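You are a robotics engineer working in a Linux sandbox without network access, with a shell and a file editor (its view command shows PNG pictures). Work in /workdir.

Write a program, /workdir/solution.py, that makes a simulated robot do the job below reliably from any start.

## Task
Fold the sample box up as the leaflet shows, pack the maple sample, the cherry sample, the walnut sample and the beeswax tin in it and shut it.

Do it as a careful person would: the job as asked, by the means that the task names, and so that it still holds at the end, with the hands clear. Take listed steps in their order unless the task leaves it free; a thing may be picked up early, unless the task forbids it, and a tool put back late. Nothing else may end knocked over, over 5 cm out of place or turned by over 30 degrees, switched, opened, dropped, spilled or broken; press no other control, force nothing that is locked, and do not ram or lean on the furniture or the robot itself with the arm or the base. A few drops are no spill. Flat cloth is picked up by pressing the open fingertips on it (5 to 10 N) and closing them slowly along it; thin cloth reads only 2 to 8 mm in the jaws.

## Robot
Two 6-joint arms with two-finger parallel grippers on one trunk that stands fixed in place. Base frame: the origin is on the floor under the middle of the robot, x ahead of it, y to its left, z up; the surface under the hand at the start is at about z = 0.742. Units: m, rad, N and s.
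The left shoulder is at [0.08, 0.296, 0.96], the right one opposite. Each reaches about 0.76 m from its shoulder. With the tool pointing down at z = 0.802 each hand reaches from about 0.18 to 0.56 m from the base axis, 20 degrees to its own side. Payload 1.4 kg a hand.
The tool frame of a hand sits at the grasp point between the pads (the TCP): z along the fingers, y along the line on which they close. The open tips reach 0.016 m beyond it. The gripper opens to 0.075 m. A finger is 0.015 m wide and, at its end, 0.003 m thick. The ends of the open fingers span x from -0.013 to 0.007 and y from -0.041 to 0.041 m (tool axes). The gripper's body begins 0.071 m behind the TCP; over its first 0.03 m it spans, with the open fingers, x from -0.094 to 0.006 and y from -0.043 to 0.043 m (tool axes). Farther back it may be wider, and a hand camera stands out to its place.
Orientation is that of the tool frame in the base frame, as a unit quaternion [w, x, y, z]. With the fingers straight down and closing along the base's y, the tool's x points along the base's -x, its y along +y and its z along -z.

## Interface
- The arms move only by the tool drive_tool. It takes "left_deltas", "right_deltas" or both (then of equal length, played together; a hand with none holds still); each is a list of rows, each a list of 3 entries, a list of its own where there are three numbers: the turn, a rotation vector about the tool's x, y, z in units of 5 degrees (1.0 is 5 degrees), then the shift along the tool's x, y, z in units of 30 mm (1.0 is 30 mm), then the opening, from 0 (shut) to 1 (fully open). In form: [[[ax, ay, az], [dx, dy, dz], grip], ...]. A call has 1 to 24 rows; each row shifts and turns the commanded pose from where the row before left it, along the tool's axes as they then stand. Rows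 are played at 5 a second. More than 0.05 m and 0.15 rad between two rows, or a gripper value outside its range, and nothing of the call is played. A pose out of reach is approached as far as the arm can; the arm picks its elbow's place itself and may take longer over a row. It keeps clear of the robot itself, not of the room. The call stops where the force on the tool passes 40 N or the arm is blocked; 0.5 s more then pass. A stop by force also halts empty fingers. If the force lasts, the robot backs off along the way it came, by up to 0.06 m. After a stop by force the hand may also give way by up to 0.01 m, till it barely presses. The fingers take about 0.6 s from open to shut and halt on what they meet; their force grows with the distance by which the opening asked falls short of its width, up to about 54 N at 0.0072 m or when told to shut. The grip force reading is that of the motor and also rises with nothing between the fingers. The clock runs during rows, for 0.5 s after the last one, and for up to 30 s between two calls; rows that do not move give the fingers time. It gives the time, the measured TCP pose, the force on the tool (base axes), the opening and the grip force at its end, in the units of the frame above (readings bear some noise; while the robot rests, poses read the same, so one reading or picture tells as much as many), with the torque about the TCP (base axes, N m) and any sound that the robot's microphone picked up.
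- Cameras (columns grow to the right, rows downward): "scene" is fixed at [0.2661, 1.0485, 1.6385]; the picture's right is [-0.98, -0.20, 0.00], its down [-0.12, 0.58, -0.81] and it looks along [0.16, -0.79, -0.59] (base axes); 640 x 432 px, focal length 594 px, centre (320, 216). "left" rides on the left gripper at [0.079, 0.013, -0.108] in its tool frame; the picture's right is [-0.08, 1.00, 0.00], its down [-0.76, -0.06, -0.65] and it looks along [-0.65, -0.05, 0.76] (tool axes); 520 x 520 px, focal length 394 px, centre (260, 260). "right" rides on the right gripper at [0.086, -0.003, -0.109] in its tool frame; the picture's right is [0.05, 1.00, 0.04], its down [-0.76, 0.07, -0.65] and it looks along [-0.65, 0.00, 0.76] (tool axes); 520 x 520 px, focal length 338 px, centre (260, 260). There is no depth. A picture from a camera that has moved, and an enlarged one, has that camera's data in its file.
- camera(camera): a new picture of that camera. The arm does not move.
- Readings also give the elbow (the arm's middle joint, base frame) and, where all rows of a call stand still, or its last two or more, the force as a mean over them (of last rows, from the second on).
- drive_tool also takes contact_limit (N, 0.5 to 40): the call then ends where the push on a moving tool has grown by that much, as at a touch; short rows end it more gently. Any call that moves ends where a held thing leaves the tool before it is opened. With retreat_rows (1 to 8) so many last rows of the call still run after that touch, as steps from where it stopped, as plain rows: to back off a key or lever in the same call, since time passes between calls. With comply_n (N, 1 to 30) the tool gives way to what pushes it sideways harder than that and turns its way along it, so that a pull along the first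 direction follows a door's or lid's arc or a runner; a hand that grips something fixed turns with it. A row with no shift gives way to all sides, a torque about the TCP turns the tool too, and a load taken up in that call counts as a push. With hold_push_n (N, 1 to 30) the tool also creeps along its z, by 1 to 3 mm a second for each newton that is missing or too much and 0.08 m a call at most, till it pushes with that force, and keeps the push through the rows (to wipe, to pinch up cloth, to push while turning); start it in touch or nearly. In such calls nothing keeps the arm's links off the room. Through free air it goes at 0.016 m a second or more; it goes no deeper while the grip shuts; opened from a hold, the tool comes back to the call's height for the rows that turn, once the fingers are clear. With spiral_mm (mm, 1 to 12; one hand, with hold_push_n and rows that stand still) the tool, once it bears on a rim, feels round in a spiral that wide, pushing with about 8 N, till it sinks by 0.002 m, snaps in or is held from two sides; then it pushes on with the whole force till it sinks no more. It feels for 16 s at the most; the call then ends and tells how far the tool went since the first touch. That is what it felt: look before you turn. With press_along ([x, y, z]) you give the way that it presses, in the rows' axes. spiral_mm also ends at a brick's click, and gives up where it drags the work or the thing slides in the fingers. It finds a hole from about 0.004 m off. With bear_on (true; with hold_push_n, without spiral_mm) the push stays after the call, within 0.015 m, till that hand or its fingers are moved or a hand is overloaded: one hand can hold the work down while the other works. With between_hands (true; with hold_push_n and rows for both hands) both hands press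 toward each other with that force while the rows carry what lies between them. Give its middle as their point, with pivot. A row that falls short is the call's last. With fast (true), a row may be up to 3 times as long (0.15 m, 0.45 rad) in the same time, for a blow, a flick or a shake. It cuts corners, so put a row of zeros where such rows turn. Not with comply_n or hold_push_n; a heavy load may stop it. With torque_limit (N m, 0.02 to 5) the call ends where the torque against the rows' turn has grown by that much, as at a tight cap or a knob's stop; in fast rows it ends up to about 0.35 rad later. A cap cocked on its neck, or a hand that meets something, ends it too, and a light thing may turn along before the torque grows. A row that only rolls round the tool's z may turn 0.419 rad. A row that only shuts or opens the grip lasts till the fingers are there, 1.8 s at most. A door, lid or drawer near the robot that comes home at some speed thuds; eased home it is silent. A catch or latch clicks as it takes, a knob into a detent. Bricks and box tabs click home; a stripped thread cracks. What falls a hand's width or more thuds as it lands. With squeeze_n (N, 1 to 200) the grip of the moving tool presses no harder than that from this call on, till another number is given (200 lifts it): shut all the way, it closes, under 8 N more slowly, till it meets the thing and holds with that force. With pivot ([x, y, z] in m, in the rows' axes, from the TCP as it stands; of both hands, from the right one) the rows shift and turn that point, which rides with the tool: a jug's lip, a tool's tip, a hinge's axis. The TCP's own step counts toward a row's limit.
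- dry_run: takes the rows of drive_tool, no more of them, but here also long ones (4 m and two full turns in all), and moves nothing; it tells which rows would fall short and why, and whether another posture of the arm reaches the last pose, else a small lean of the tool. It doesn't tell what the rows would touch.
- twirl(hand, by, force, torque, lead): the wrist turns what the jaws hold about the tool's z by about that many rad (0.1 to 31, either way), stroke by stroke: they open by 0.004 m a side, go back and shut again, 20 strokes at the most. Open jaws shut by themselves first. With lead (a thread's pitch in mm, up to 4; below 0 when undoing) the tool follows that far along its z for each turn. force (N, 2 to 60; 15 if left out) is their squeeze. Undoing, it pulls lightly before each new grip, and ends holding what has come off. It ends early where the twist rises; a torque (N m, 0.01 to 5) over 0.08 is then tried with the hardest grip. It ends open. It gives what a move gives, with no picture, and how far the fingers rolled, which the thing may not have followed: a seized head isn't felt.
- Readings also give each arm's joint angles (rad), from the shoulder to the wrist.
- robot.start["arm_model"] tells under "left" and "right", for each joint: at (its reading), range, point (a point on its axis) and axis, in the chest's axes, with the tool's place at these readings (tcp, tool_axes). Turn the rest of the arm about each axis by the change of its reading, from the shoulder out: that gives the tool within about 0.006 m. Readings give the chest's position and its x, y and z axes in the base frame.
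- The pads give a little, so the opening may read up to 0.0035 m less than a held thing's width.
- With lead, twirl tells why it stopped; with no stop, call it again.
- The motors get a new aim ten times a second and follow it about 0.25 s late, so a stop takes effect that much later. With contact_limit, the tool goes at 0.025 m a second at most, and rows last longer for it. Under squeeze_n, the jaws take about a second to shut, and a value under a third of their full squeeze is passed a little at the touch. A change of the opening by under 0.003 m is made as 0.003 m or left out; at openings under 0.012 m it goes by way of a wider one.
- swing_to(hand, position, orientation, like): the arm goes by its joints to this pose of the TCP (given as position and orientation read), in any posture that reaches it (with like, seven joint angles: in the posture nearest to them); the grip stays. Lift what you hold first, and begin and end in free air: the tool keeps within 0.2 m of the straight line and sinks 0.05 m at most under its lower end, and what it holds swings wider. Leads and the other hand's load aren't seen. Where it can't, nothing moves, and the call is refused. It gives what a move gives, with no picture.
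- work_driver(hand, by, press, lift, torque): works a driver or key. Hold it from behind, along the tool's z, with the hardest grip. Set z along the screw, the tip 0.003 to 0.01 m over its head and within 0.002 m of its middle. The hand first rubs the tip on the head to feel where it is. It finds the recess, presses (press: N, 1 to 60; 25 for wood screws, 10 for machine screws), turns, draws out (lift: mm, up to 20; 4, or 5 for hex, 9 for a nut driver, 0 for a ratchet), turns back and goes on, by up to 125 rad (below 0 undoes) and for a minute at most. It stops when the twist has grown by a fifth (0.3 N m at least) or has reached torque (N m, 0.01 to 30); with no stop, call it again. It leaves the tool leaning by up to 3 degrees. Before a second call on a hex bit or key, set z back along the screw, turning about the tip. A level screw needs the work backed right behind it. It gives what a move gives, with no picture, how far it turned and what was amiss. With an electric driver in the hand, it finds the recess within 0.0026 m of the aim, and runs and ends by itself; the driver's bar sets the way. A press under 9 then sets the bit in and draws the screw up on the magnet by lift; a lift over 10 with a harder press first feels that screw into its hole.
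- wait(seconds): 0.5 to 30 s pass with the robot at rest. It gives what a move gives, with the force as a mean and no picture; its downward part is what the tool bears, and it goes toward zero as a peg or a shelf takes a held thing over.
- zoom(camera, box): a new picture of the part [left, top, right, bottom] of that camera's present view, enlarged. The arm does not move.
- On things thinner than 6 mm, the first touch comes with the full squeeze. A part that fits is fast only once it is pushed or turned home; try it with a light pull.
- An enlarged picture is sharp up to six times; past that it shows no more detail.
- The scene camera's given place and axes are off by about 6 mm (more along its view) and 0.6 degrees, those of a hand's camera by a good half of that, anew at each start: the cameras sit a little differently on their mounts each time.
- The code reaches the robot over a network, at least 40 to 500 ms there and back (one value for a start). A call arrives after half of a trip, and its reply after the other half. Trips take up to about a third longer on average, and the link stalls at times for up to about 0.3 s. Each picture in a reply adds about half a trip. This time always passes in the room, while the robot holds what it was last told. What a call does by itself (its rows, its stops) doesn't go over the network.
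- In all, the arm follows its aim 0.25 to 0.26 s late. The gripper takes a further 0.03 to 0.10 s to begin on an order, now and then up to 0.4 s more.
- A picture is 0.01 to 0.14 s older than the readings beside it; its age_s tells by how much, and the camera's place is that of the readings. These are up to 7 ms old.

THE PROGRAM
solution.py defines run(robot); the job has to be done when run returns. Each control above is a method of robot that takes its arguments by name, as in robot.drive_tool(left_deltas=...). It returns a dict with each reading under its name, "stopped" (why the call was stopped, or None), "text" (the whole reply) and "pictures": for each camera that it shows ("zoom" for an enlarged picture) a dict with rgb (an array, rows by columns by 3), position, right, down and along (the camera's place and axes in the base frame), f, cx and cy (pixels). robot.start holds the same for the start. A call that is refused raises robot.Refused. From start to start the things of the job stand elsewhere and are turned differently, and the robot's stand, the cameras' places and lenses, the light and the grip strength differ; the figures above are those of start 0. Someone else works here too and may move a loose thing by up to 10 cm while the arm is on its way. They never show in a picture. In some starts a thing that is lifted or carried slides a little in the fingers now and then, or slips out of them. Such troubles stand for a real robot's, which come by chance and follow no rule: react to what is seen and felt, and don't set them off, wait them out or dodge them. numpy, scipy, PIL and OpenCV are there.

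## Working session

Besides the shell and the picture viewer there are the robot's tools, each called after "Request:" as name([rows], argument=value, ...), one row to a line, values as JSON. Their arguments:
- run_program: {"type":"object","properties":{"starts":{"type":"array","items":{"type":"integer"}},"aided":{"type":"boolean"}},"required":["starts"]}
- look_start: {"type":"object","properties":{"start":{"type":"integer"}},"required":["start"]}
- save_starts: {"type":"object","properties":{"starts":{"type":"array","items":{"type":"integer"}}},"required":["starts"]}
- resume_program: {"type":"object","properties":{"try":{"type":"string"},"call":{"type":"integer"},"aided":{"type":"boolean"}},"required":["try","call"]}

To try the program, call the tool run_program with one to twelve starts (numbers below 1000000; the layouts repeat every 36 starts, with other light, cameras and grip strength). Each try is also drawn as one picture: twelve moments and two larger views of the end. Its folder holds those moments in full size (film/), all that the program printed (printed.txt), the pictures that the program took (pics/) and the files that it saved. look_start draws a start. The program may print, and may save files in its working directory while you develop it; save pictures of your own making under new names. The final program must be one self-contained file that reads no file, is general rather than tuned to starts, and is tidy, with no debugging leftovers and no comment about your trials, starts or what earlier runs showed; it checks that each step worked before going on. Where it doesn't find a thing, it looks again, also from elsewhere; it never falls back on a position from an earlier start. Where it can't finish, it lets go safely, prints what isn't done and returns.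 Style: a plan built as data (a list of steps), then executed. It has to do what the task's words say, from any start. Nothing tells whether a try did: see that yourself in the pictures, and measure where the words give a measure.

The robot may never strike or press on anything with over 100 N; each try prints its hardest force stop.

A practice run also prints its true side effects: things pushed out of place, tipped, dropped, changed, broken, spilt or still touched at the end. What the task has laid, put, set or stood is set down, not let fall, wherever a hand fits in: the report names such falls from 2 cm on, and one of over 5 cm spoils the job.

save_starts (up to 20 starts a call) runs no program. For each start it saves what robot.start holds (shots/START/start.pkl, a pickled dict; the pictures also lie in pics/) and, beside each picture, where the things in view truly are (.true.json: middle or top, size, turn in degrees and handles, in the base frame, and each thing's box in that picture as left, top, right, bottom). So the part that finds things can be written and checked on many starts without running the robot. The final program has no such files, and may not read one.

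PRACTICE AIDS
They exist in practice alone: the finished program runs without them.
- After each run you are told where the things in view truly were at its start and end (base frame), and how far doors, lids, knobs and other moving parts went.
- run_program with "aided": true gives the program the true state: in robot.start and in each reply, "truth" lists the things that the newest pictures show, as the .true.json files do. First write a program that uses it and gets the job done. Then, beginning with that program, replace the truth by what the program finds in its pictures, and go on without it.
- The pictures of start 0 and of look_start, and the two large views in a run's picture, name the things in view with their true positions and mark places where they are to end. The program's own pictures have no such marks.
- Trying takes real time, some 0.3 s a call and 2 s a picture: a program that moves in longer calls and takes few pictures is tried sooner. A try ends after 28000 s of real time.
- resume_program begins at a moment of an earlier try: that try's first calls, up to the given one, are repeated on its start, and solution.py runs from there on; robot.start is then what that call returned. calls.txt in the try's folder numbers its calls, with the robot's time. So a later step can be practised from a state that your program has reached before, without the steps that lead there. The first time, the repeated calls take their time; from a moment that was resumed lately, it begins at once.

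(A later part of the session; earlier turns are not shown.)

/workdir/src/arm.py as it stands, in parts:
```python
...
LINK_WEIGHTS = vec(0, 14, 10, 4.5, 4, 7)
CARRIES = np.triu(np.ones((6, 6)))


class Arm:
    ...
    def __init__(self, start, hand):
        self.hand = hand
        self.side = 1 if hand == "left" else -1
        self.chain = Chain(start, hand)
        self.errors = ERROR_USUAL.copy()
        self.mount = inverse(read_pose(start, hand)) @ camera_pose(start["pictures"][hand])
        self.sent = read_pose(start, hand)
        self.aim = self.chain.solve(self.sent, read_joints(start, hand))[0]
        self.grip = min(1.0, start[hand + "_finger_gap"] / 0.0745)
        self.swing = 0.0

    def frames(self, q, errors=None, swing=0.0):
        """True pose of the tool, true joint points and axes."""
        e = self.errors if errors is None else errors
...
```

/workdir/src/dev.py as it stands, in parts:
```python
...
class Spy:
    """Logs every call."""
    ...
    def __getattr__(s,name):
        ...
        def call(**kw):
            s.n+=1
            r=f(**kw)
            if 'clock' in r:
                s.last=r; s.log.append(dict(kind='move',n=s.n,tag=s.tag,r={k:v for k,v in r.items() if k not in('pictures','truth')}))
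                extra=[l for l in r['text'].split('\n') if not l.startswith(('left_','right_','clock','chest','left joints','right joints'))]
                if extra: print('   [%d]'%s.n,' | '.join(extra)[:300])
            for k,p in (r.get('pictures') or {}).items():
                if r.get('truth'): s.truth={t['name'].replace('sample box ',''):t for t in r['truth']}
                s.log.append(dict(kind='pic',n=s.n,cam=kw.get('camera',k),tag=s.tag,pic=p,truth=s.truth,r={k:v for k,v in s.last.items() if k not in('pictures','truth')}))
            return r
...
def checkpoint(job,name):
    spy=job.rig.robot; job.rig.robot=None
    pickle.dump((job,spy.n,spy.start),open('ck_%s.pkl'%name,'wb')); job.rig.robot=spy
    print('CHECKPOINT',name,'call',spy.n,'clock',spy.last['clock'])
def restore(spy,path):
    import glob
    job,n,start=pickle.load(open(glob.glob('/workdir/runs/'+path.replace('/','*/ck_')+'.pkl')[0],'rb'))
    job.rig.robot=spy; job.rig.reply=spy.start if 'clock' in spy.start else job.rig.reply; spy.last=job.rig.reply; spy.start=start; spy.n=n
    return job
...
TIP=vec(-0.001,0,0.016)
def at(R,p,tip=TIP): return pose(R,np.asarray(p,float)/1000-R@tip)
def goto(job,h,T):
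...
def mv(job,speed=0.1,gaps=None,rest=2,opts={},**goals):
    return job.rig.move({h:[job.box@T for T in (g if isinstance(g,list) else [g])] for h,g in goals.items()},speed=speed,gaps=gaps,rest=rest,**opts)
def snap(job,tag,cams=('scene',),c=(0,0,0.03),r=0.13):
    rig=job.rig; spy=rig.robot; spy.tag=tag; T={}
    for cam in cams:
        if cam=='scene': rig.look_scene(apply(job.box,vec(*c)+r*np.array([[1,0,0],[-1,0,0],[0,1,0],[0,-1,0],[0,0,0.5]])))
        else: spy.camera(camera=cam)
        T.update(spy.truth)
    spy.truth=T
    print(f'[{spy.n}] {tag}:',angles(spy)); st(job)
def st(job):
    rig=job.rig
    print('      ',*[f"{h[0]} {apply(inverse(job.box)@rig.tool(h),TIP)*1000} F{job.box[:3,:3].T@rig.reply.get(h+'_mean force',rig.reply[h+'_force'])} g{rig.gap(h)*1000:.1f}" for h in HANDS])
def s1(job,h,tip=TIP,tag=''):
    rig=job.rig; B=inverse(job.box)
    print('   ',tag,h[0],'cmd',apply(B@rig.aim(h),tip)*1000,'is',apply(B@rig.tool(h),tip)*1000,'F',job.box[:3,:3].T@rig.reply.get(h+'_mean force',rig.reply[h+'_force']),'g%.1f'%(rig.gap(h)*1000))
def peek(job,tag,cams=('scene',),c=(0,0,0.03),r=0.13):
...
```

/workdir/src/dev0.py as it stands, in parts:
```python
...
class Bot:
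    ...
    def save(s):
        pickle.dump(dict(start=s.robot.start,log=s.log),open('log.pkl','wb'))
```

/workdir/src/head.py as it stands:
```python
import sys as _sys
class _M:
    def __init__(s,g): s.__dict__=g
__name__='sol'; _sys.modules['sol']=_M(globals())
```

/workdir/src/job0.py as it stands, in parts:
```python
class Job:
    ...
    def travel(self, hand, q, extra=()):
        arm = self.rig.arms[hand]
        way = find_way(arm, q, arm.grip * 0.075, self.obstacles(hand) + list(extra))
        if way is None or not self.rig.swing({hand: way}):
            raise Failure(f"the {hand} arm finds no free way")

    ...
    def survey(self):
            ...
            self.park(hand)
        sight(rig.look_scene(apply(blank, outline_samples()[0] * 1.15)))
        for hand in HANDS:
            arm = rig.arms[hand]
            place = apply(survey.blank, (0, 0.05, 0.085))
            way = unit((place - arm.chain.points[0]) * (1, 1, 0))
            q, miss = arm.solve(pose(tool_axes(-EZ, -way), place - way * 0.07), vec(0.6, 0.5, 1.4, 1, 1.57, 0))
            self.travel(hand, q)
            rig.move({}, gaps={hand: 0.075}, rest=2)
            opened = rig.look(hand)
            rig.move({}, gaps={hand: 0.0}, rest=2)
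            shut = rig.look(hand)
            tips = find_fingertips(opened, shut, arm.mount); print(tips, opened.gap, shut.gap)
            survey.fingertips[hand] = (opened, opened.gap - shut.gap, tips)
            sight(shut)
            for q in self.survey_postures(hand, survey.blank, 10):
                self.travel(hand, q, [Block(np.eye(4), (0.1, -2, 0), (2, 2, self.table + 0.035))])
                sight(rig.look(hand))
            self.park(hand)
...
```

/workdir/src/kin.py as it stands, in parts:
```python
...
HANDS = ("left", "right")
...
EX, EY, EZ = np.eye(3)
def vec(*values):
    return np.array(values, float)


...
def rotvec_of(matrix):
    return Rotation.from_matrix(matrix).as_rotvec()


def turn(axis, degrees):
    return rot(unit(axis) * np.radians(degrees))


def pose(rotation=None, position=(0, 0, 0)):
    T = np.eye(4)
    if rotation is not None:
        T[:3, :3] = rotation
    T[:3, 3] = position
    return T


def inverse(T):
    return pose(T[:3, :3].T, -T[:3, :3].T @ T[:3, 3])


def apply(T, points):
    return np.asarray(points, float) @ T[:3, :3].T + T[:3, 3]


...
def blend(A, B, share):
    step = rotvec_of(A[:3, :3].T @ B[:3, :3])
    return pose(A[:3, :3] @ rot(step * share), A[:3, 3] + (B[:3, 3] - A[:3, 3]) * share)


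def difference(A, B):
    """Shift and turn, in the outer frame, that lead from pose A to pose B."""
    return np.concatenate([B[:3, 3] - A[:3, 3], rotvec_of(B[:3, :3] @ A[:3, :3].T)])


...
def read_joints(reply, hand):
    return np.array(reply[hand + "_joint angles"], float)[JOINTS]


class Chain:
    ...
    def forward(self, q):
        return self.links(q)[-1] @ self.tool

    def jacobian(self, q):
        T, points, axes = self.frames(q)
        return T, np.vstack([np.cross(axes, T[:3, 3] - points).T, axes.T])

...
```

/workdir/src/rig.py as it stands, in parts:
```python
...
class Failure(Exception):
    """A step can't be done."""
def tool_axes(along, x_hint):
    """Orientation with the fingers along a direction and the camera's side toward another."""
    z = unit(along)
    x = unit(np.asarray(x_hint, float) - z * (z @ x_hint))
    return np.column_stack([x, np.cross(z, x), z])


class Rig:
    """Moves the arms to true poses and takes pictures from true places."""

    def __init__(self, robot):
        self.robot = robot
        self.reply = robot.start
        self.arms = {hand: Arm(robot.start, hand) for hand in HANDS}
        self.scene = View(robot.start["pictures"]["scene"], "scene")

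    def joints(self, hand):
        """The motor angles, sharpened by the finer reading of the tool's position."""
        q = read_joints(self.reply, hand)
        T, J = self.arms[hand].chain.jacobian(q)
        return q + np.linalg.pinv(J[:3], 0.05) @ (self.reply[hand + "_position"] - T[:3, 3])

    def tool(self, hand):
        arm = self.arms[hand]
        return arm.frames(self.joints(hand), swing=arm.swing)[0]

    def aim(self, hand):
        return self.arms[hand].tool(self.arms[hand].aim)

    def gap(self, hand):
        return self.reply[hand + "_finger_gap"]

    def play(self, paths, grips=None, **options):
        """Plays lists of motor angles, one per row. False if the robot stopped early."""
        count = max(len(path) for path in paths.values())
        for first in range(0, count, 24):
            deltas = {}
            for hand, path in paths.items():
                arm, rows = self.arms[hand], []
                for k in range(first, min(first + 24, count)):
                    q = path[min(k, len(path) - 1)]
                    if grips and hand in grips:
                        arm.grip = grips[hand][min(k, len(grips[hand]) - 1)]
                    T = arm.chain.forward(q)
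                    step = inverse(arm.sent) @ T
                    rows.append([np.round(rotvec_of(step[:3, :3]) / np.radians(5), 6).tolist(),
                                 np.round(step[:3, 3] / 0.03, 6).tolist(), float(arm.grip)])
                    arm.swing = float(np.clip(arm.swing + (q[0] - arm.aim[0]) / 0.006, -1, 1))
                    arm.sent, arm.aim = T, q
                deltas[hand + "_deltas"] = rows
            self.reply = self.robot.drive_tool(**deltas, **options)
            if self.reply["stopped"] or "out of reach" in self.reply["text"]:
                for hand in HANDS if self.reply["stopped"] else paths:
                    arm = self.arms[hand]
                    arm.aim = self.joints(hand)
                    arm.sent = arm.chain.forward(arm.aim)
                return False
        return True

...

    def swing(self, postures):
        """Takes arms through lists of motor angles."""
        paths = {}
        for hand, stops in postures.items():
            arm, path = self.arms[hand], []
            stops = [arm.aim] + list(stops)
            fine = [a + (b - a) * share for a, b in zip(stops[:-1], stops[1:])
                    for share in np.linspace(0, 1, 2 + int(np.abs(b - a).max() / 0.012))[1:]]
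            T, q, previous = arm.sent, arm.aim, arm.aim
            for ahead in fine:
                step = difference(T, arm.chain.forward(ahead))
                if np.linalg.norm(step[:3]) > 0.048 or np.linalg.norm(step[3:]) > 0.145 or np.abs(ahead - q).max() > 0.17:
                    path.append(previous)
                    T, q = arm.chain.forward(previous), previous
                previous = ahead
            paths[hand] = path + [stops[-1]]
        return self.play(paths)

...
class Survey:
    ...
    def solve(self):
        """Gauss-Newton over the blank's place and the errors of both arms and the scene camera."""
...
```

```bash
cd /workdir && ./out 60
```

```text
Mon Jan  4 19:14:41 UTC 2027
/workdir/runs/013_start2
     r cmd [152.  40.  10.] is [151.2  39.3  12.3] F [0.8 0.1 1.2] g74.9
     r cmd [152.  40.   3.] is [151.   39.    5.2] F [ 0.4 -0.5  1.6] g74.9
     r cmd [152.  40.  -0.] is [150.7  38.9   2.9] F [-0.5 -0.4  1.1] g74.9
     r cmd [152.  40.  -3.] is [150.5  39.2   1.1] F [-0.2 -0.6  3.9] g74.5
     r cmd [152.   40.   -0.5] is [150.4  39.2   1.1] F [-0.7 -1.1  0.4] g74.5
     r cmd [146.   40.   -0.5] is [148.2  39.1   0.9] F [4.  1.2 2.2] g74.9
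     r cmd [140.   40.   -0.5] is [147.6  39.6   0.9] F [4.6 0.5 1.9] g74.9
     r cmd [134.   40.   -0.5] is [146.9  40.2   0.7] F [5.7 0.4 2.6] g74.9
[75] pushed:  box [0.442, -0.019, 0.737] -159.0 tilt 0
     r cmd [134.  40.   2.] is [146.9  40.2   0.7] F [ 3.   0.3 -0.4] g74.9
[77] 2:  box [0.442, -0.019, 0.737] -159.0 tilt 0
     r cmd [134.  40.   4.] is [146.9  40.2   0.7] F [ 2.5 -0.2 -0.9] g74.9
[79] 4:  box [0.442, -0.019, 0.737] -159.0 tilt 0
     r cmd [134.  40.   6.] is [146.9  40.2   1.2] F [ 2.5 -0.4 -2.1] g74.9
[81] 6:  box [0.442, -0.019, 0.737] -159.0 tilt 0
     r cmd [134.  40.   8.] is [146.8  40.3   1.5] F [ 1.4 -0.6 -2.7] g74.9
[83] 8:  box [0.442, -0.019, 0.737] -159.0 tilt 0
     r cmd [134.  40.  11.] is [144.   39.1   6.3] F [ 1.4 -0.4 -1.7] g74.9
[85] 11:  box [0.442, -0.019, 0.737] -159.0 tilt 0
     r cmd [134.  40.  14.] is [138.5  38.2  10.4] F [-1.1 -1.1 -2.3] g74.9
[87] 14:  box [0.442, -0.019, 0.737] -159.0 tilt 0
```

```bash
cd /workdir && python3 - <<'E'
import pickle,numpy as np
from PIL import Image
L=pickle.load(open('/workdir/runs/013_start2/log.pkl','rb'))['log']
P=[e for e in L if e['kind']=='pic']
M=Image.new('RGB',(1600,800))
for k,e in enumerate(P):
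    M.paste(Image.fromarray(e['pic']['rgb']).crop((270,180,370,280)).resize((400,400),Image.LANCZOS),(k%4*400,k//4*400))
    print(e['tag'],e['truth']['right side']['now'])
M.paste(Image.fromarray(P[0]['pic']['rgb']).resize((400,400)),(1200,400))
M.save('/tmp/m.png')
E
```

```text
pushed 0.0
2 -0.0
4 -0.0
6 0.4
8 0.4
11 0.4
14 0.4
```

View /tmp/m.png

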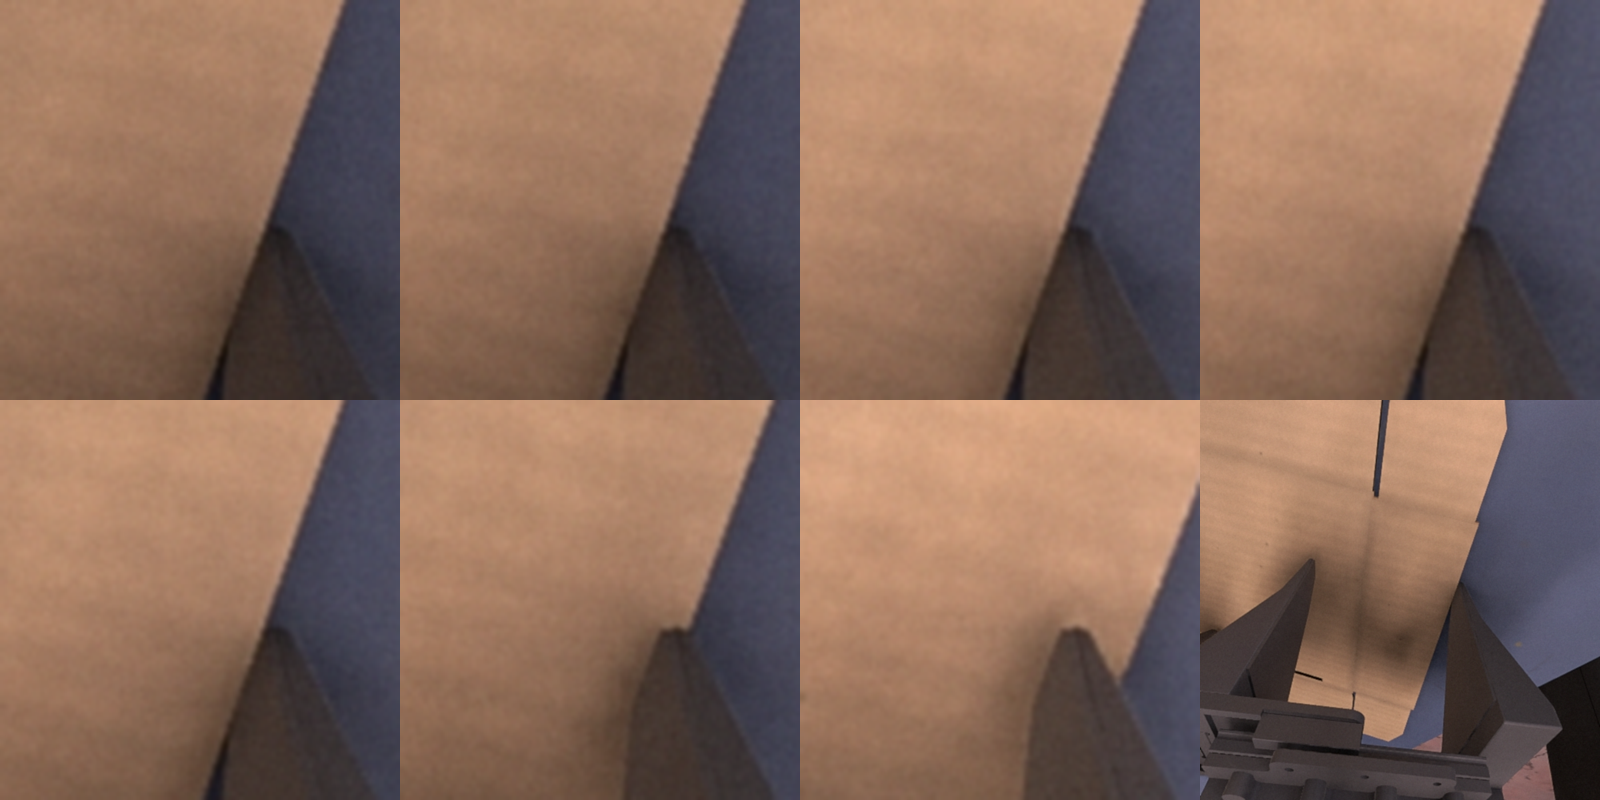

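```bash
cd /workdir && cat > exp/e4.py <<'E'
def main(spy):
    job=restore(spy,'012/down'); rig=job.rig
    RL=tool_axes((0,0.35,-1),-EY); mv(job,left=at(RL,(-10,-50,-28))); s1(job,'left')
    R=tool_axes((-0.35,0,-1),EY)
    sg=np.sign(R[0,1]); pad=vec(-0.001,sg*0.0375,0.016)
    A=lambda u,w:at(R,(u,40,w),pad)
    P=lambda a,r:A(96.5+r*np.cos(np.radians(a)),r*np.sin(np.radians(a)))
    mv(job,right=at(R,(156,40,30))); mv(job,right=A(152,30),gaps={'right':0.075})
    def go(T,t='',**k): mv(job,right=T,speed=0.03,**k); s1(job,'right',pad,t)
    for z in (10,-3): go(A(152,z))
    go(A(152,-0.5))
    for u in (140,130,120,112): go(A(u,-0.5))
    S=lambda t:peek(job,t,('right',))
    S('pushed')
    for z in (4,8,11,14,17): go(A(112,z)); a=S(str(z))
    checkpoint(job,'up')
    if a['right side']<4: return
    for a,r in((40,35),(50,35),(60,35)): go(P(a,r)); S(str(a))
    for a,r in((45,45),(30,45),(15,45)): go(P(a,r)); S('back'+str(a))
E
./mk e4
```

```text
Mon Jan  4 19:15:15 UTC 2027
```

Request:
resume_program(try="012_start2", call=64, aided=true)

```text
start 2: the program ran to its end; ended at 155 s after 21 calls; force stops 0; side effects: sample box is still touched; picture: runs/014_start2/film.png
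truly, at the start (base frame, m): sample box middle [0.441, -0.019, 0.737], turned -159.0 degrees; maple sample middle [0.522, 0.287, 0.744], turned 90.0 degrees; sample box inside top [0.442, -0.02, 0.739], turned -159.0 degrees; cherry sample middle [0.386, 0.282, 0.744], turned -52.0 degrees; walnut sample middle [0.685, 0.321, 0.744], turned 93.0 degrees; beeswax tin middle [0.312, -0.243, 0.745], turned -84.0 degrees; sample box right side middle [0.327, -0.062, 0.737], turned to 0.0 degrees (shut 90.0, open 0.0); sample box right front ear middle [0.289, 0.039, 0.737], turned to -0.0 degrees (shut 90.0, open 0.0); sample box inner wall middle [0.383, 0.135, 0.737], turned to -0.0 degrees (shut 90.0, open 0.0); sample box wall top middle [0.393, 0.109, 0.737], turned to -0.0 degrees (shut 90.0, open 0.0); sample box right back ear middle [0.365, -0.162, 0.737], turned to 0.0 degrees (shut 90.0, open 0.0); sample box front wall middle [0.403, 0.082, 0.737], turned to -0.0 degrees (shut 90.0, open 0.0); sample box left front ear middle [0.517, 0.125, 0.737], turned to -0.0 degrees (shut 90.0, open 0.0); sample box back wall middle [0.479, -0.119, 0.737], turned to -0.0 degrees (shut 90.0, open 0.0); sample box right lid wing middle [0.412, -0.257, 0.737], turned to 0.0 degrees (shut 90.0, open 0.0); sample box left side middle [0.555, 0.025, 0.737], turned to 0.0 degrees (shut 90.0, open 0.0)
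truly, at the end (base frame, m): sample box middle [0.448, -0.02, 0.737], turned -157.0 degrees; maple sample middle [0.522, 0.287, 0.744], turned 90.0 degrees; sample box inside top [0.448, -0.022, 0.739], turned -157.0 degrees; walnut sample middle [0.685, 0.321, 0.744], turned 93.0 degrees; beeswax tin middle [0.312, -0.243, 0.745], turned -84.0 degrees; sample box right side middle [0.335, -0.068, 0.737], turned to -0.0 degrees (shut 90.0, open 0.0); sample box front wall middle [0.406, 0.078, 0.737], turned to 0.0 degrees (shut 90.0, open 0.0); sample box wall top middle [0.395, 0.105, 0.737], turned to -0.0 degrees (shut 90.0, open 0.0); sample box right back ear middle [0.377, -0.166, 0.737], turned to 0.0 degrees (shut 90.0, open 0.0); sample box inner wall middle [0.384, 0.131, 0.737], turned to -0.0 degrees (shut 90.0, open 0.0); sample box left front ear middle [0.518, 0.126, 0.737], turned to 0.0 degrees (shut 90.0, open 0.0); sample box left side middle [0.56, 0.027, 0.737], turned to 0.0 degrees (shut 90.0, open 0.0); sample box back wall middle [0.489, -0.119, 0.737], turned to 0.0 degrees (shut 90.0, open 0.0); sample box right front ear middle [0.293, 0.031, 0.737], turned to 0.0 degrees (shut 90.0, open 0.0); sample box right lid wing middle [0.427, -0.26, 0.737], turned to 0.0 degrees (shut 90.0, open 0.0); sample box left back ear middle [0.601, -0.071, 0.737], turned to 0.0 degrees (shut 90.0, open 0.0)
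truly, parts that move: sample box right side turns from 90 (shut) to 0 (open) degrees: 0 at the start, 0 to 0.1 on the way, -0 at the end; sample box right front ear turns from 90 (shut) to 0 (open) degrees: -0 at the start, -0 to -0 on the way, 0 at the end; sample box inner wall turns from 90 (shut) to 0 (open) degrees: -0 at the start, -0 to -0 on the way, -0 at the end; sample box wall top turns from 90 (shut) to 0 (open) degrees: -0 at the start, -0 to -0 on the way, -0 at the end; sample box right back ear turns from 90 (shut) to 0 (open) degrees: 0 at the start, 0 to 0 on the way, 0 at the end; sample box front wall turns from 90 (shut) to 0 (open) degrees: -0 at the start, -0 to -0 on the way, 0 at the end; sample box left front ear turns from 90 (shut) to 0 (open) degrees: -0 at the start, -0 to -0 on the way, 0 at the end; sample box back wall turns from 90 (shut) to 0 (open) degrees: -0 at the start, -0 to -0 on the way, 0 at the end
43.1   1.2] F [ 4.5  0.  -0.2] g74.9
[79] 8:  box [0.444, -0.019, 0.737] -158.0 tilt 0
     r cmd [112.  40.  11.] is [141.8  46.1   1.8] F [ 1.8 -0.1 -1.9] g74.9
[81] 11:  box [0.446, -0.02, 0.737] -158.0 tilt 0
     r cmd [112.  40.  14.] is [127.9  41.2   5.3] F [ 1.8  0.  -2.7] g74.9
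[83] 14:  box [0.448, -0.02, 0.737] -157.0 tilt 0
     r cmd [112.  40.  17.] is [120.1  38.3  12.1] F [-0.4 -0.5 -2.7] g74.9
[85] 17:  box [0.448, -0.02, 0.737] -157.0 tilt 0
CHECKPOINT up call 85 clock 154.5
................................................................................................................................................................................................................................................................................................................................................................................................................................................................................................................................................................................................................................................................................................................................................................................................................................................................................................................................................................................................................................................................................................................................................................................................................................................................................................................................................................................................................................................................................................................................................................................................................................................................................................................................................................................................................................................................................................................................................................................................................................................................................
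```

```bash
cd /workdir && ./out 60
```

```text
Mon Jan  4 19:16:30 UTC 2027
/workdir/runs/014_start2
     l cmd [-10. -50. -28.] is [-12.2 -48.6   1.9] F [ 3.8 -6.  13.6] g0.0
     r cmd [152.  40.  10.] is [150.8  38.9  12. ] F [ 0.2 -0.4  1.9] g74.9
     r cmd [152.  40.  -3.] is [151.3  38.6   1.3] F [ 0.2 -0.2  4.7] g74.5
     r cmd [152.   40.   -0.5] is [151.3  38.7   1.3] F [-1.1 -1.1  1. ] g74.5
     r cmd [140.   40.   -0.5] is [150.7  39.2   1. ] F [5.5 0.1 4.5] g74.9
     r cmd [130.   40.   -0.5] is [147.3  40.4   1. ] F [7.1 0.5 6. ] g74.9
     r cmd [120.   40.   -0.5] is [146.7  40.4   0.9] F [ 8.4 -0.9  7.3] g74.9
     r cmd [112.   40.   -0.5] is [146.3  40.1   0.7] F [ 9.3 -0.9  9.1] g74.9
[75] pushed:  box [0.442, -0.019, 0.737] -159.0 tilt 0
     r cmd [112.  40.   4.] is [146.3  40.1   0.7] F [ 6.8 -1.3  3.5] g74.9
[77] 4:  box [0.442, -0.019, 0.737] -159.0 tilt 0
     r cmd [112.  40.   8.] is [143.7  43.1   1.2] F [ 4.5  0.  -0.2] g74.9
[79] 8:  box [0.444, -0.019, 0.737] -158.0 tilt 0
     r cmd [112.  40.  11.] is [141.8  46.1   1.8] F [ 1.8 -0.1 -1.9] g74.9
[81] 11:  box [0.446, -0.02, 0.737] -158.0 tilt 0
     r cmd [112.  40.  14.] is [127.9  41.2   5.3] F [ 1.8  0.  -2.7] g74.9
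[83] 14:  box [0.448, -0.02, 0.737] -157.0 tilt 0
     r cmd [112.  40.  17.] is [120.1  38.3  12.1] F [-0.4 -0.5 -2.7] g74.9
[85] 17:  box [0.448, -0.02, 0.737] -157.0 tilt 0
CHECKPOINT up call 85 clock 154.5
```

```bash
cd /workdir && python3 - <<'E'
import re
s=open('src/dev.py').read()
s=s.replace("s.log.append(dict(kind='move',n=s.n,tag=s.tag,","s.log.append(dict(kind='move',n=s.n,tag=s.tag,aim={h:a.aim.copy() for h,a in s.job.rig.arms.items()} if s.job else None,")
s=s.replace("spy.start=start; spy.n=n","spy.start=start; spy.n=n; spy.job=job")
open('src/dev.py','w').write(s)
E
cat > /tmp/k.py <<'E'
exec(open('/workdir/tools/lib.py').read()); exec(open('/workdir/src/dev.py').read())
np.set_printoptions(precision=2,suppress=True,linewidth=200)
job,n,start=pickle.load(open('/workdir/runs/012_start2/ck_down.pkl','rb'))
L=[e for e in pickle.load(open('/workdir/runs/014_start2/log.pkl','rb'))['log'] if e['kind']=='move']
class Replay:
    Refused=RuntimeError
    def __init__(s): s.i=0; s.start=job.rig.reply
    def drive_tool(s,**k): s.i+=1; return L[s.i-1]['r']
    def camera(s,**k): return {}
spy=Spy(Replay()); exec(open('/workdir/exp/e4.py').read().replace("checkpoint(job,'up')","return"))
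import io,contextlib
with contextlib.redirect_stdout(io.StringIO()): main(spy)
for e in spy.log:
    for h in (['left'] if e is spy.log[0] else ['right']):
        r=e['r']; q=read_joints(r,h); T,J=job.rig.arms[h].chain.jacobian(q)
        tau=-J.T@np.r_[r[h+'_mean force'],r[h+'_wrist_torque']]
        print(h[0],(e['aim'][h]-q)*100,tau,tau/(e['aim'][h]-q))
print(L[5]['r']['text'])
E
python3 /tmp/k.py
```

```text
l [ 0.05  6.7   1.36 -7.26 -0.41 -0.61] [ 0.06  4.46  0.54 -1.35  0.08 -0.15] [132.39  66.64  39.39  18.6  -18.67  24.34]
r [ 0.56 -0.55  0.67 -0.43  0.64  0.18] [ 0.06 -0.11  0.49  0.38  0.09  0.06] [ 10.69  20.08  73.33 -88.03  13.58  35.21]
r [ 0.06  0.79 -0.75  0.45 -0.08 -0.23] [ 0.08 -0.29 -1.15 -0.7  -0.04 -0.16] [ 128.6   -36.11  153.98 -155.62   51.05   71.9 ]
r [ 0.01  0.74 -0.05  0.04 -0.06 -0.18] [-0.13  0.58  0.33  0.03 -0.06  0.  ] [-1658.23    78.49  -720.24    73.82    91.78    -0.68]
r [-0.16  1.53  0.15 -0.93 -0.05 -0.15] [-0.07  1.36  0.72  0.03 -0.11  0.01] [ 42.97  89.2  481.33  -2.96 216.11  -8.75]
r [-0.17  0.69  0.04  0.02 -0.05 -0.15] [-0.29  0.5   0.71  0.27  0.11  0.06] [ 173.28   72.62 1866.62 1638.46 -207.44  -35.75]
r [-1.1   1.6  -1.55 -2.7   0.22 -1.24] [-0.38  0.36 -1.39 -1.1   0.05 -0.23] [34.39 22.84 89.81 40.64 21.11 18.23]
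r [-1.33  1.78 -1.78 -5.2   0.28 -1.62] [-0.42  0.48 -1.86 -1.52  0.12 -0.23] [ 31.47  27.01 104.03  29.26  40.72  14.4 ]
r [-1.49  2.21 -2.01 -8.63  1.66 -2.14] [-0.92  0.76 -1.93 -1.72  0.36 -0.37] [61.93 34.42 95.72 19.97 21.49 17.4 ]
r [ -1.61   2.4   -1.93 -11.51   2.42  -2.72] [-1.    1.11 -2.03 -2.02  0.32 -0.41] [ 62.23  46.3  105.4   17.52  13.08  14.95]
r [-1.61  1.08 -2.14 -9.98  2.42 -2.73] [-0.88 -0.23 -2.02 -1.53  0.53 -0.39] [ 54.5  -21.68  94.7   15.32  22.06  14.13]
r [-1.02 -0.08 -2.15 -8.32  2.12 -2.24] [-0.31 -1.03 -1.92 -1.08  0.37 -0.25] [  30.34 1319.83   89.06   13.04   17.39   10.98]
r [-0.33 -0.73 -2.33 -6.89  1.41 -1.34] [-0.18 -1.11 -1.19 -0.56  0.32 -0.09] [ 55.78 150.52  51.23   8.16  22.44   6.85]
r [-0.33 -0.78 -2.32 -1.15  1.41 -1.15] [-0.1  -1.36 -1.34 -0.57  0.34 -0.14] [ 31.13 173.18  57.72  49.31  24.44  11.9 ]
r [-0.34 -0.32 -1.33  0.09  1.21 -1.15] [-0.1  -0.92 -0.43 -0.06  0.28 -0.07] [ 28.6  286.38  32.24 -67.07  23.14   5.99]
clock: 138.3
left_position: [0.4323, 0.0368, 0.7553]
left_orientation: [0.134, 0.56, 0.812, -0.095]
left_force: [-4.6, 4.7, 12.7]
left_mean force: [-4.61, 3.79, 12.66]
left_wrist_torque: [0.13, 0.09, 0.02]
left_finger_gap: 0.0
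left_gripper_force: 36.9
left_joint angles: [0.599, 0.834, 0.0, 1.56, 0.475, 1.381, -0.583]
left_elbow: [0.2381, 0.1779, 1.1369]
right_position: [0.3507, -0.1025, 0.7596]
right_orientation: [-0.103, 0.838, -0.527, 0.095]
right_force: [-0.4, 1.7, 2.0]
right_mean force: [0.63, 1.46, 0.98]
right_wrist_torque: [-0.04, 0.12, -0.01]
right_finger_gap: 0.0745
right_gripper_force: 0.0
right_joint angles: [0.78, 0.513, 0.0, 2.218, 0.164, 1.707, -1.257]
right_elbow: [0.166, -0.195, 1.1899]
right joints allow a turn about the tool's z of: [3.491, -0.698]
chest position: [-0.0002, 0.0001, 0.96]
chest axes: [[1.0, 0.0, 0.0003], [0.0, 1.0, -0.0001], [-0.0003, 0.0001, 1.0]]
```

```bash
cd /workdir && python3 - <<'E'
s=open('src/arm.py').read()
s=s.replace("CARRIES = np.triu(np.ones((6, 6)))","CARRIES = np.triu(np.ones((6, 6)))\nSTIFFNESS = vec(80, 80, 80, 10, 10, 10)")
s=s.replace("        self.swing = 0.0\n","        self.swing = 0.0\n\n    load = np.zeros(6)\n")
open('src/arm.py','w').write(s)
s=open('src/rig.py').read()
a=s.index("    def play("); b=s.index("    def swing(")
s=s[:a]+'''    def play(self, paths, **options):
        """Plays rows of (motor angles, load, opening). False if the robot stopped early."""
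        count = max(len(path) for path in paths.values())
        for first in range(0, count, 24):
            deltas = {}
            for hand, path in paths.items():
                arm, rows = self.arms[hand], []
                for k in range(first, min(first + 24, count)):
                    q, arm.load, arm.grip = path[min(k, len(path) - 1)]
                    T = arm.chain.forward(q + arm.chain.jacobian(q)[1].T @ arm.load / STIFFNESS)
                    step = inverse(arm.sent) @ T
                    rows.append([np.round(rotvec_of(step[:3, :3]) / np.radians(5), 6).tolist(),
                                 np.round(step[:3, 3] / 0.03, 6).tolist(), float(arm.grip)])
                    arm.swing = float(np.clip(arm.swing + (q[0] - arm.aim[0]) / 0.006, -1, 1))
                    arm.sent, arm.aim = T, q
                deltas[hand + "_deltas"] = rows
            self.reply = self.robot.drive_tool(**deltas, **options)
            if self.reply["stopped"] or "out of reach" in self.reply["text"]:
                for hand in HANDS if self.reply["stopped"] else paths:
                    arm = self.arms[hand]
                    arm.aim, arm.load = self.joints(hand), np.zeros(6)
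                    arm.sent = arm.chain.forward(arm.aim)
                return False
        return True

    def move(self, goals, speed=0.15, rest=0, **options):
        """Takes tools along straight lines through lists of goals, in step with each other."""
        goals = {hand: way if isinstance(way, list) else [way] for hand, way in goals.items()}
        paths = {hand: [(self.arms[hand].aim, self.arms[hand].load, self.arms[hand].grip)] for hand in goals}
        now = {hand: self.aim(hand) for hand in goals}
        for k in range(max(map(len, goals.values()))):
            ahead = {hand: way[k] for hand, way in goals.items() if k < len(way) and way[k] is not None}
            count = 1
            for hand, goal in ahead.items():
                step = difference(now[hand], goal.pose)
                count = max(count, goal.rows, int(np.ceil(max(
                    np.linalg.norm(step[:3]) / min(0.04, speed / 5), np.linalg.norm(step[3:]) / min(0.11, speed * 2),
                    np.linalg.norm(goal.load[:3] - paths[hand][-1][1][:3]) / 3))))
            for hand, path in paths.items():
                q, load, grip = path[-1]
                for share in np.arange(1, count + 1) / count:
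                    if hand not in ahead:
                        path.append(path[-1])
                        continue
                    goal = ahead[hand]
                    q, miss = self.arms[hand].solve(blend(now[hand], goal.pose, share), q)
                    if miss > 0.004:
                        raise Failure(f"the {hand} hand can't reach its way")
                    opening = grip if goal.gap is None else grip + (np.clip(goal.gap / 0.075, 0, 1) - grip) * share
                    path.append((q, load + (goal.load - load) * share, opening))
            now.update({hand: goal.pose for hand, goal in ahead.items()})
        return self.play({hand: path[1:] + [path[-1]] * rest for hand, path in paths.items()}, **options)

'''+s[b:]
s=s.replace("paths[hand] = path + [stops[-1]]","paths[hand] = [(q, np.zeros(6), arm.grip) for q in path + [stops[-1]]]")
s=s.replace("class Rig:",'''class Goal:
    """A true pose of a tool, with the force that it exerts there at one of its points and the jaws' gap."""

    def __init__(self, place, force=(0, 0, 0), point=(0, 0, 0), gap=None, rows=1):
        self.pose, self.gap, self.rows = place, gap, rows
        self.load = np.concatenate([force, np.cross(place[:3, :3] @ point, force)])


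class Rig:''')
open('src/rig.py','w').write(s)
s=open('src/job0.py').read()
s=s.replace("rig.move({}, gaps={hand: 0.075}, rest=2)","rig.move({hand: Goal(rig.aim(hand), gap=0.075)}, rest=2)").replace("rig.move({}, gaps={hand: 0.0}, rest=2)","rig.move({hand: Goal(rig.aim(hand), gap=0.0)}, rest=2)")
open('src/job0.py','w').write(s)
s=open('src/dev.py').read()
a=s.index("def at(R"); b=s.index("def snap(")
s=s[:a]+'''def at(R,p,tip=TIP,F=(0,0,0),gap=None,rows=1): return (pose(R,np.asarray(p,float)/1000-R@tip),vec(*F),tip,None if gap is None else gap/1000,rows)
def goto(job,h,g):
    arm=job.rig.arms[h]; q,m=arm.solve(job.box@g[0],vec(0.5,0.5,1.4,1,1.57,0))
    assert m<1e-3,('no reach',np.degrees(q),m)
    job.travel(h,q)
def mv(job,speed=0.1,rest=2,opts={},**goals):
    G=lambda g: None if g is None else Goal(job.box@g[0],job.box[:3,:3]@g[1],*g[2:])
    return job.rig.move({h:[G(x) for x in (g if isinstance(g,list) else [g])] for h,g in goals.items()},speed=speed,rest=rest,**opts)
'''+s[b:]
s=s.replace("aim={h:a.aim.copy() for","sent={h:a.sent.copy() for h,a in s.job.rig.arms.items()} if s.job else None,aim={h:a.aim.copy() for")
s=s.replace("'g%.1f'%(rig.gap(h)*1000))","'g%.1f'%(rig.gap(h)*1000),'G',rig.reply[h+'_gripper_force'],'dR',np.degrees(B[:3,:3]@difference(rig.aim(h),rig.tool(h))[3:]))")
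open('src/dev.py','w').write(s)
E
cat > exp/e5.py <<'E'
def main(spy):
    job=restore(spy,'009/survey'); rig=job.rig
    R0=tool_axes((0,0,-1),EY); sg=np.sign(R0[0,1])
    inner=lambda g:vec(-0.001,-sg*g/2000,0.016); outer=lambda g:vec(-0.001,sg*g/2000,0.016)
    A=lambda roll,w,g,F=0,gap=None,rows=1:at(turn(EY,-roll)@R0,(84,30,w),inner(g),(0,0,-F),g if gap is None else gap,rows)
    def go(T,t='',**k): mv(job,right=T,speed=0.03,**k); g=rig.gap('right')*1000; s1(job,'right',inner(g),t); print('            outer',apply(inverse(job.box)@rig.tool('right'),outer(g))*1000)
    S=lambda t:peek(job,t,('right',))
    goto(job,'right',A(-2,30,70)); go(A(-2,10,70))
    go(A(-2,2,70)); go(A(-2,2,70,12)); S('down'); checkpoint(job,'down')
    go(A(-2,2,63,12,gap=55,rows=3),opts=dict(squeeze_n=7)); S('squeezed')
    for roll in (0,3,6,10,15,20,25):
        go(A(roll,2,rig.gap('right')*1000,12,gap=45)); a=S(str(roll))
E
./mk e5
```

```text
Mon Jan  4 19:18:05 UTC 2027
```

Request:
resume_program(try="009_start2", call=57, aided=true)

```text
start 2: the program ran to its end; ended at 140 s after 21 calls; force stops 0; side effects: sample box is still touched; picture: runs/015_start2/film.png
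truly, at the start (base frame, m): sample box middle [0.441, -0.019, 0.737], turned -159.0 degrees; maple sample middle [0.522, 0.287, 0.744], turned 90.0 degrees; sample box inside top [0.442, -0.02, 0.739], turned -159.0 degrees; cherry sample middle [0.386, 0.282, 0.744], turned -52.0 degrees; walnut sample middle [0.685, 0.321, 0.744], turned 93.0 degrees; beeswax tin middle [0.312, -0.243, 0.745], turned -84.0 degrees; sample box right side middle [0.327, -0.062, 0.737], turned to 0.0 degrees (shut 90.0, open 0.0); sample box right front ear middle [0.289, 0.039, 0.737], turned to -0.0 degrees (shut 90.0, open 0.0); sample box inner wall middle [0.383, 0.135, 0.737], turned to -0.0 degrees (shut 90.0, open 0.0); sample box wall top middle [0.393, 0.109, 0.737], turned to -0.0 degrees (shut 90.0, open 0.0); sample box right back ear middle [0.365, -0.162, 0.737], turned to 0.0 degrees (shut 90.0, open 0.0); sample box front wall middle [0.403, 0.082, 0.737], turned to -0.0 degrees (shut 90.0, open 0.0); sample box left front ear middle [0.517, 0.125, 0.737], turned to -0.0 degrees (shut 90.0, open 0.0); sample box back wall middle [0.479, -0.119, 0.737], turned to -0.0 degrees (shut 90.0, open 0.0); sample box right lid wing middle [0.412, -0.257, 0.737], turned to 0.0 degrees (shut 90.0, open 0.0); sample box left side middle [0.555, 0.025, 0.737], turned to 0.0 degrees (shut 90.0, open 0.0)
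truly, at the end (base frame, m): sample box middle [0.438, -0.019, 0.737], turned -159.0 degrees; maple sample middle [0.522, 0.287, 0.744], turned 90.0 degrees; sample box inside top [0.439, -0.02, 0.739], turned -159.0 degrees; cherry sample middle [0.386, 0.282, 0.744], turned -52.0 degrees; walnut sample middle [0.685, 0.321, 0.744], turned 93.0 degrees; beeswax tin middle [0.312, -0.243, 0.745], turned -84.0 degrees; sample box right side middle [0.324, -0.062, 0.737], turned to 0.0 degrees (shut 90.0, open 0.0); sample box right back ear middle [0.362, -0.162, 0.737], turned to 0.0 degrees (shut 90.0, open 0.0); sample box back wall middle [0.476, -0.119, 0.737], turned to 0.0 degrees (shut 90.0, open 0.0); sample box right front ear middle [0.286, 0.038, 0.737], turned to 0.0 degrees (shut 90.0, open 0.0); sample box front wall middle [0.4, 0.082, 0.737], turned to 0.0 degrees (shut 90.0, open 0.0); sample box right lid wing middle [0.41, -0.257, 0.737], turned to 0.0 degrees (shut 90.0, open 0.0); sample box wall top middle [0.39, 0.109, 0.737], turned to -0.0 degrees (shut 90.0, open 0.0); sample box lid middle [0.513, -0.214, 0.737], turned to -0.0 degrees (shut 90.0, open 0.0); sample box inner wall middle [0.38, 0.135, 0.737], turned to -0.0 degrees (shut 90.0, open 0.0); sample box left side middle [0.552, 0.025, 0.737], turned to 0.0 degrees (shut 90.0, open 0.0)
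truly, parts that move: sample box right side turns from 90 (shut) to 0 (open) degrees: 0 at the start, 0 to 9.9 on the way, 0 at the end; sample box right front ear turns from 90 (shut) to 0 (open) degrees: -0 at the start, -0 to -0 on the way, 0 at the end; sample box inner wall turns from 90 (shut) to 0 (open) degrees: -0 at the start, -0 to -0 on the way, -0 at the end; sample box wall top turns from 90 (shut) to 0 (open) degrees: -0 at the start, -0 to -0 on the way, -0 at the end; sample box right back ear turns from 90 (shut) to 0 (open) degrees: 0 at the start, 0 to 0 on the way, 0 at the end; sample box front wall turns from 90 (shut) to 0 (open) degrees: -0 at the start, -0 to -0 on the way, 0 at the end; sample box left front ear turns from 90 (shut) to 0 (open) degrees: -0 at the start, -0 to -0 on the way, -0 at the end; sample box back wall turns from 90 (shut) to 0 (open) degrees: -0 at the start, -0 to -0 on the way, 0 at the end
9 11.4] g44.8 G 0.1 dR [ 0.2 -0.1  0.2]
            outer [130.8  29.5  13.9]
[74] 15:  box [0.438, -0.019, 0.737] -159.0 tilt 0
     r cmd [84. 30.  2.] is [86.8 29.3  2.2] F [ 6.   1.  12.2] g44.8 G 0.1 dR [ 0.2  0.  -0.1]
            outer [128.9  29.2  17.5]
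[76] 20:  box [0.438, -0.019, 0.737] -159.0 tilt 0
     r cmd [84. 30.  2.] is [85.6 29.   2. ] F [ 7.2  1.3 12.1] g44.8 G 0.1 dR [ 0.1 -0.   0.1]
            outer [126.2  29.   21. ]
[78] 25:  box [0.438, -0.019, 0.737] -159.0 tilt 0
................................................................................................................................................................................................................................................................................................................................................................................................................................................................................................................................................................................................................................................................................................................................................................................................................................................................................................................................................................................................................................................................................................................................................................................................................................................................................................................................................................................................................................................................................................................................................................................................................................................................................................................................................................................................................................................................................................................................................................................................................................................................................
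```

```bash
cd /workdir && ./out 60
```

```text
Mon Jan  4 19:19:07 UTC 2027
/workdir/runs/015_start2
     r cmd [84.1 30.  10. ] is [83.5 31.5 13.1] F [-0.3  0.2  1. ] g69.9 G 0.0 dR [-0.2  0.2 -0.4]
            outer [153.4  30.9  10.4]
     r cmd [84.1 30.   2. ] is [83.8 31.6  5.3] F [0.3 0.5 0.9] g69.9 G 0.1 dR [-0.1  0.2 -0.4]
            outer [153.6  31.1   2.7]
     r cmd [84.1 30.   2. ] is [86.9 31.6  2.6] F [ 0.7  0.8 12.1] g69.9 G 0.1 dR [-0.  -0.3 -0.3]
            outer [156.8  31.2   0.5]
[62] down:  box [0.441, -0.019, 0.737] -159.0 tilt 0
CHECKPOINT down call 62 clock 122.4
     r cmd [84.3 30.   2. ] is [88.  31.8  2.5] F [ 2.6  0.9 10.9] g62.3 G 6.9 dR [ 0.1 -0.3 -0.2]
            outer [150.2  31.6   0.7]
[64] squeezed: rs=0.5 box [0.44, -0.019, 0.737] -159.0 tilt 0
     r cmd [84. 30.  2.] is [87.4 31.1  2.4] F [ 4.3  1.3 11.5] g62.3 G 7.3 dR [ 0.4  0.1 -0.1]
            outer [149.7  30.9   2.3]
[66] 0: rs=2.4 box [0.44, -0.019, 0.737] -159.0 tilt 0
     r cmd [84.2 30.   2. ] is [86.9 30.9  2.4] F [ 4.1  0.6 11.4] g61.9 G 5.8 dR [ 0.7  0.3 -0.1]
            outer [148.7  30.8   5.4]
[68] 3: rs=6.1 box [0.44, -0.019, 0.737] -159.0 tilt 0
     r cmd [84. 30.  2.] is [86.6 30.5  2.3] F [ 4.1  0.9 11.2] g61.9 G 4.9 dR [0.5 0.3 0. ]
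            outer [148.2  30.5   8.5]
[70] 6: rs=9.9 box [0.44, -0.019, 0.737] -159.0 tilt 0
     r cmd [92.2 30.   3.4] is [88.9 29.4  2.7] F [ 0.8  0.3 11.2] g45.2 G 0.1 dR [0.1 1.2 0.2]
            outer [133.6  29.6   9.6]
[72] 10:  box [0.438, -0.019, 0.737] -159.0 tilt 0
     r cmd [84.2 30.   2. ] is [87.6 29.4  2.3] F [ 5.1  0.9 11.4] g44.8 G 0.1 dR [ 0.2 -0.1  0.2]
            outer [130.8  29.5  13.9]
[74] 15:  box [0.438, -0.019, 0.737] -159.0 tilt 0
     r cmd [84. 30.  2.] is [86.8 29.3  2.2] F [ 6.   1.  12.2] g44.8 G 0.1 dR [ 0.2  0.  -0.1]
            outer [128.9  29.2  17.5]
[76] 20:  box [0.438, -0.019, 0.737] -159.0 tilt 0
     r cmd [84. 30.  2.] is [85.6 29.   2. ] F [ 7.2  1.3 12.1] g44.8 G 0.1 dR [ 0.1 -0.   0.1]
            outer [126.2  29.   21. ]
[78] 25:  box [0.438, -0.019, 0.737] -159.0 tilt 0
```

```bash
cd /workdir && cat > exp/e5.py <<'E'
def main(spy):
    job=restore(spy,'009/survey'); rig=job.rig
    R0=tool_axes((0,0,-1),EY); sg=np.sign(R0[0,1])
    inner=lambda g:vec(-0.001,-sg*g/2000,0.016); outer=lambda g:vec(-0.001,sg*g/2000,0.016)
    A=lambda roll,u,w,g,F=0,gap=None,rows=1:at(turn(EY,-roll)@R0,(u,10,w),inner(g),(0,0,-F),g if gap is None else gap,rows)
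    def go(T,t='',**k): mv(job,right=T,speed=0.05,**k); g=rig.gap('right')*1000; s1(job,'right',inner(g),t); print('            outer',apply(inverse(job.box)@rig.tool('right'),outer(g))*1000,'T',job.box[:3,:3].T@rig.reply['right_wrist_torque']*100)
    S=lambda t:peek(job,t,('right',))
    goto(job,'right',A(-2,77,30,75)); go(A(-2,77,10,75))
    go([A(-2,77,-1,75,rows=3),A(-2,77,2,75,12)]); S('down'); checkpoint(job,'down')
    def K(th,a):
        x,z=a+51*np.cos(np.radians(th)),51*np.sin(np.radians(th))-2.5
        g=np.hypot(x,z); return A(np.degrees(np.arctan2(z,x)),96.5-a,2,g,12,gap=g-2,rows=2)
    go(K(0,16)); S('sq')
    go([K(10,15),K(20,14)]); S('20')
    go([K(30,13),K(40,12)]); S('40')
    checkpoint(job,'40')
    go([K(50,11),K(60,10)]); S('60')
    checkpoint(job,'60')
    g=K(60,10); go((g[0],g[1],g[2],0.075,2)); S('open')
    go(A(30,70,60,75)); S('away')
    spy.wait(seconds=10); S('10s')
    spy.wait(seconds=30); S('40s')
E
./mk e5
```

```text
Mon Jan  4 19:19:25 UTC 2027
```

Request:
resume_program(try="009_start2", call=57, aided=true)

```text
start 2: the program ran to its end; ended at 126 s after 8 calls; force stops 0; side effects: sample box is still touched; picture: runs/016_start2/film.png
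truly, at the start (base frame, m): sample box middle [0.441, -0.019, 0.737], turned -159.0 degrees; maple sample middle [0.522, 0.287, 0.744], turned 90.0 degrees; sample box inside top [0.442, -0.02, 0.739], turned -159.0 degrees; cherry sample middle [0.386, 0.282, 0.744], turned -52.0 degrees; walnut sample middle [0.685, 0.321, 0.744], turned 93.0 degrees; beeswax tin middle [0.312, -0.243, 0.745], turned -84.0 degrees; sample box right side middle [0.327, -0.062, 0.737], turned to 0.0 degrees (shut 90.0, open 0.0); sample box right front ear middle [0.289, 0.039, 0.737], turned to -0.0 degrees (shut 90.0, open 0.0); sample box inner wall middle [0.383, 0.135, 0.737], turned to -0.0 degrees (shut 90.0, open 0.0); sample box wall top middle [0.393, 0.109, 0.737], turned to -0.0 degrees (shut 90.0, open 0.0); sample box right back ear middle [0.365, -0.162, 0.737], turned to 0.0 degrees (shut 90.0, open 0.0); sample box front wall middle [0.403, 0.082, 0.737], turned to -0.0 degrees (shut 90.0, open 0.0); sample box left front ear middle [0.517, 0.125, 0.737], turned to -0.0 degrees (shut 90.0, open 0.0); sample box back wall middle [0.479, -0.119, 0.737], turned to -0.0 degrees (shut 90.0, open 0.0); sample box right lid wing middle [0.412, -0.257, 0.737], turned to 0.0 degrees (shut 90.0, open 0.0); sample box left side middle [0.555, 0.025, 0.737], turned to 0.0 degrees (shut 90.0, open 0.0)
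truly, at the end (base frame, m): sample box middle [0.443, -0.018, 0.737], turned -159.0 degrees; maple sample middle [0.522, 0.287, 0.744], turned 90.0 degrees; sample box inside top [0.443, -0.019, 0.739], turned -159.0 degrees; cherry sample middle [0.386, 0.282, 0.744], turned -52.0 degrees; walnut sample middle [0.685, 0.321, 0.744], turned 93.0 degrees; beeswax tin middle [0.312, -0.243, 0.745], turned -84.0 degrees; sample box right side middle [0.328, -0.061, 0.737], turned to 0.0 degrees (shut 90.0, open 0.0); sample box right back ear middle [0.366, -0.161, 0.737], turned to 0.0 degrees (shut 90.0, open 0.0); sample box right front ear middle [0.291, 0.04, 0.737], turned to -0.0 degrees (shut 90.0, open 0.0); sample box back wall middle [0.48, -0.118, 0.737], turned to 0.0 degrees (shut 90.0, open 0.0); sample box front wall middle [0.405, 0.083, 0.737], turned to 0.0 degrees (shut 90.0, open 0.0); sample box wall top middle [0.395, 0.11, 0.737], turned to -0.0 degrees (shut 90.0, open 0.0); sample box right lid wing middle [0.413, -0.256, 0.737], turned to 0.0 degrees (shut 90.0, open 0.0); sample box inner wall middle [0.385, 0.136, 0.737], turned to -0.0 degrees (shut 90.0, open 0.0); sample box lid middle [0.516, -0.214, 0.737], turned to -0.0 degrees (shut 90.0, open 0.0); sample box left side middle [0.557, 0.025, 0.737], turned to 0.0 degrees (shut 90.0, open 0.0)
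truly, parts that move: sample box right side turns from 90 (shut) to 0 (open) degrees: 0 at the start, 0 to 0.2 on the way, 0 at the end; sample box right front ear turns from 90 (shut) to 0 (open) degrees: -0 at the start, -0 to -0 on the way, -0 at the end; sample box inner wall turns from 90 (shut) to 0 (open) degrees: -0 at the start, -0 to -0 on the way, -0 at the end; sample box wall top turns from 90 (shut) to 0 (open) degrees: -0 at the start, -0 to -0 on the way, -0 at the end; sample box right back ear turns from 90 (shut) to 0 (open) degrees: 0 at the start, 0 to 0 on the way, 0 at the end; sample box front wall turns from 90 (shut) to 0 (open) degrees: -0 at the start, -0 to -0 on the way, 0 at the end; sample box left front ear turns from 90 (shut) to 0 (open) degrees: -0 at the start, -0 to -0 on the way, -0 at the end; sample box back wall turns from 90 (shut) to 0 (open) degrees: -0 at the start, -0 to -0 on the way, 0 at the end
                ~~^^^^^^^^^^^^^^^^^^^^^^^^^^^^
  File "solution.py", line 822, in mv
    return job.rig.move({h:[G(x) for x in (g if isinstance(g,list) else [g])] for h,g in goals.items()},speed=speed,rest=rest,**opts)
           ~~~~~~~~~~~~^^^^^^^^^^^^^^^^^^^^^^^^^^^^^^^^^^^^^^^^^^^^^^^^^^^^^^^^^^^^^^^^^^^^^^^^^^^^^^^^^^^^^^^^^^^^^^^^^^^^^^^^^^^^^^
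  File "solution.py", line 474, in move
    raise Failure(f"the {hand} hand can't reach its way")
sol.Failure: the right hand can't reach its way
................................................................................................................................................................................................................................................................................................................................................................................................................................................................................................................................................................................................................................................................................................................................................................................................................................................................................................................................................................................................................................................................................................................................................................................................................................................................................................................................................................................................................................................................................................................................................................................................................................................................................................................................................................................................................................................................................................................................................................................................................................................................................
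```

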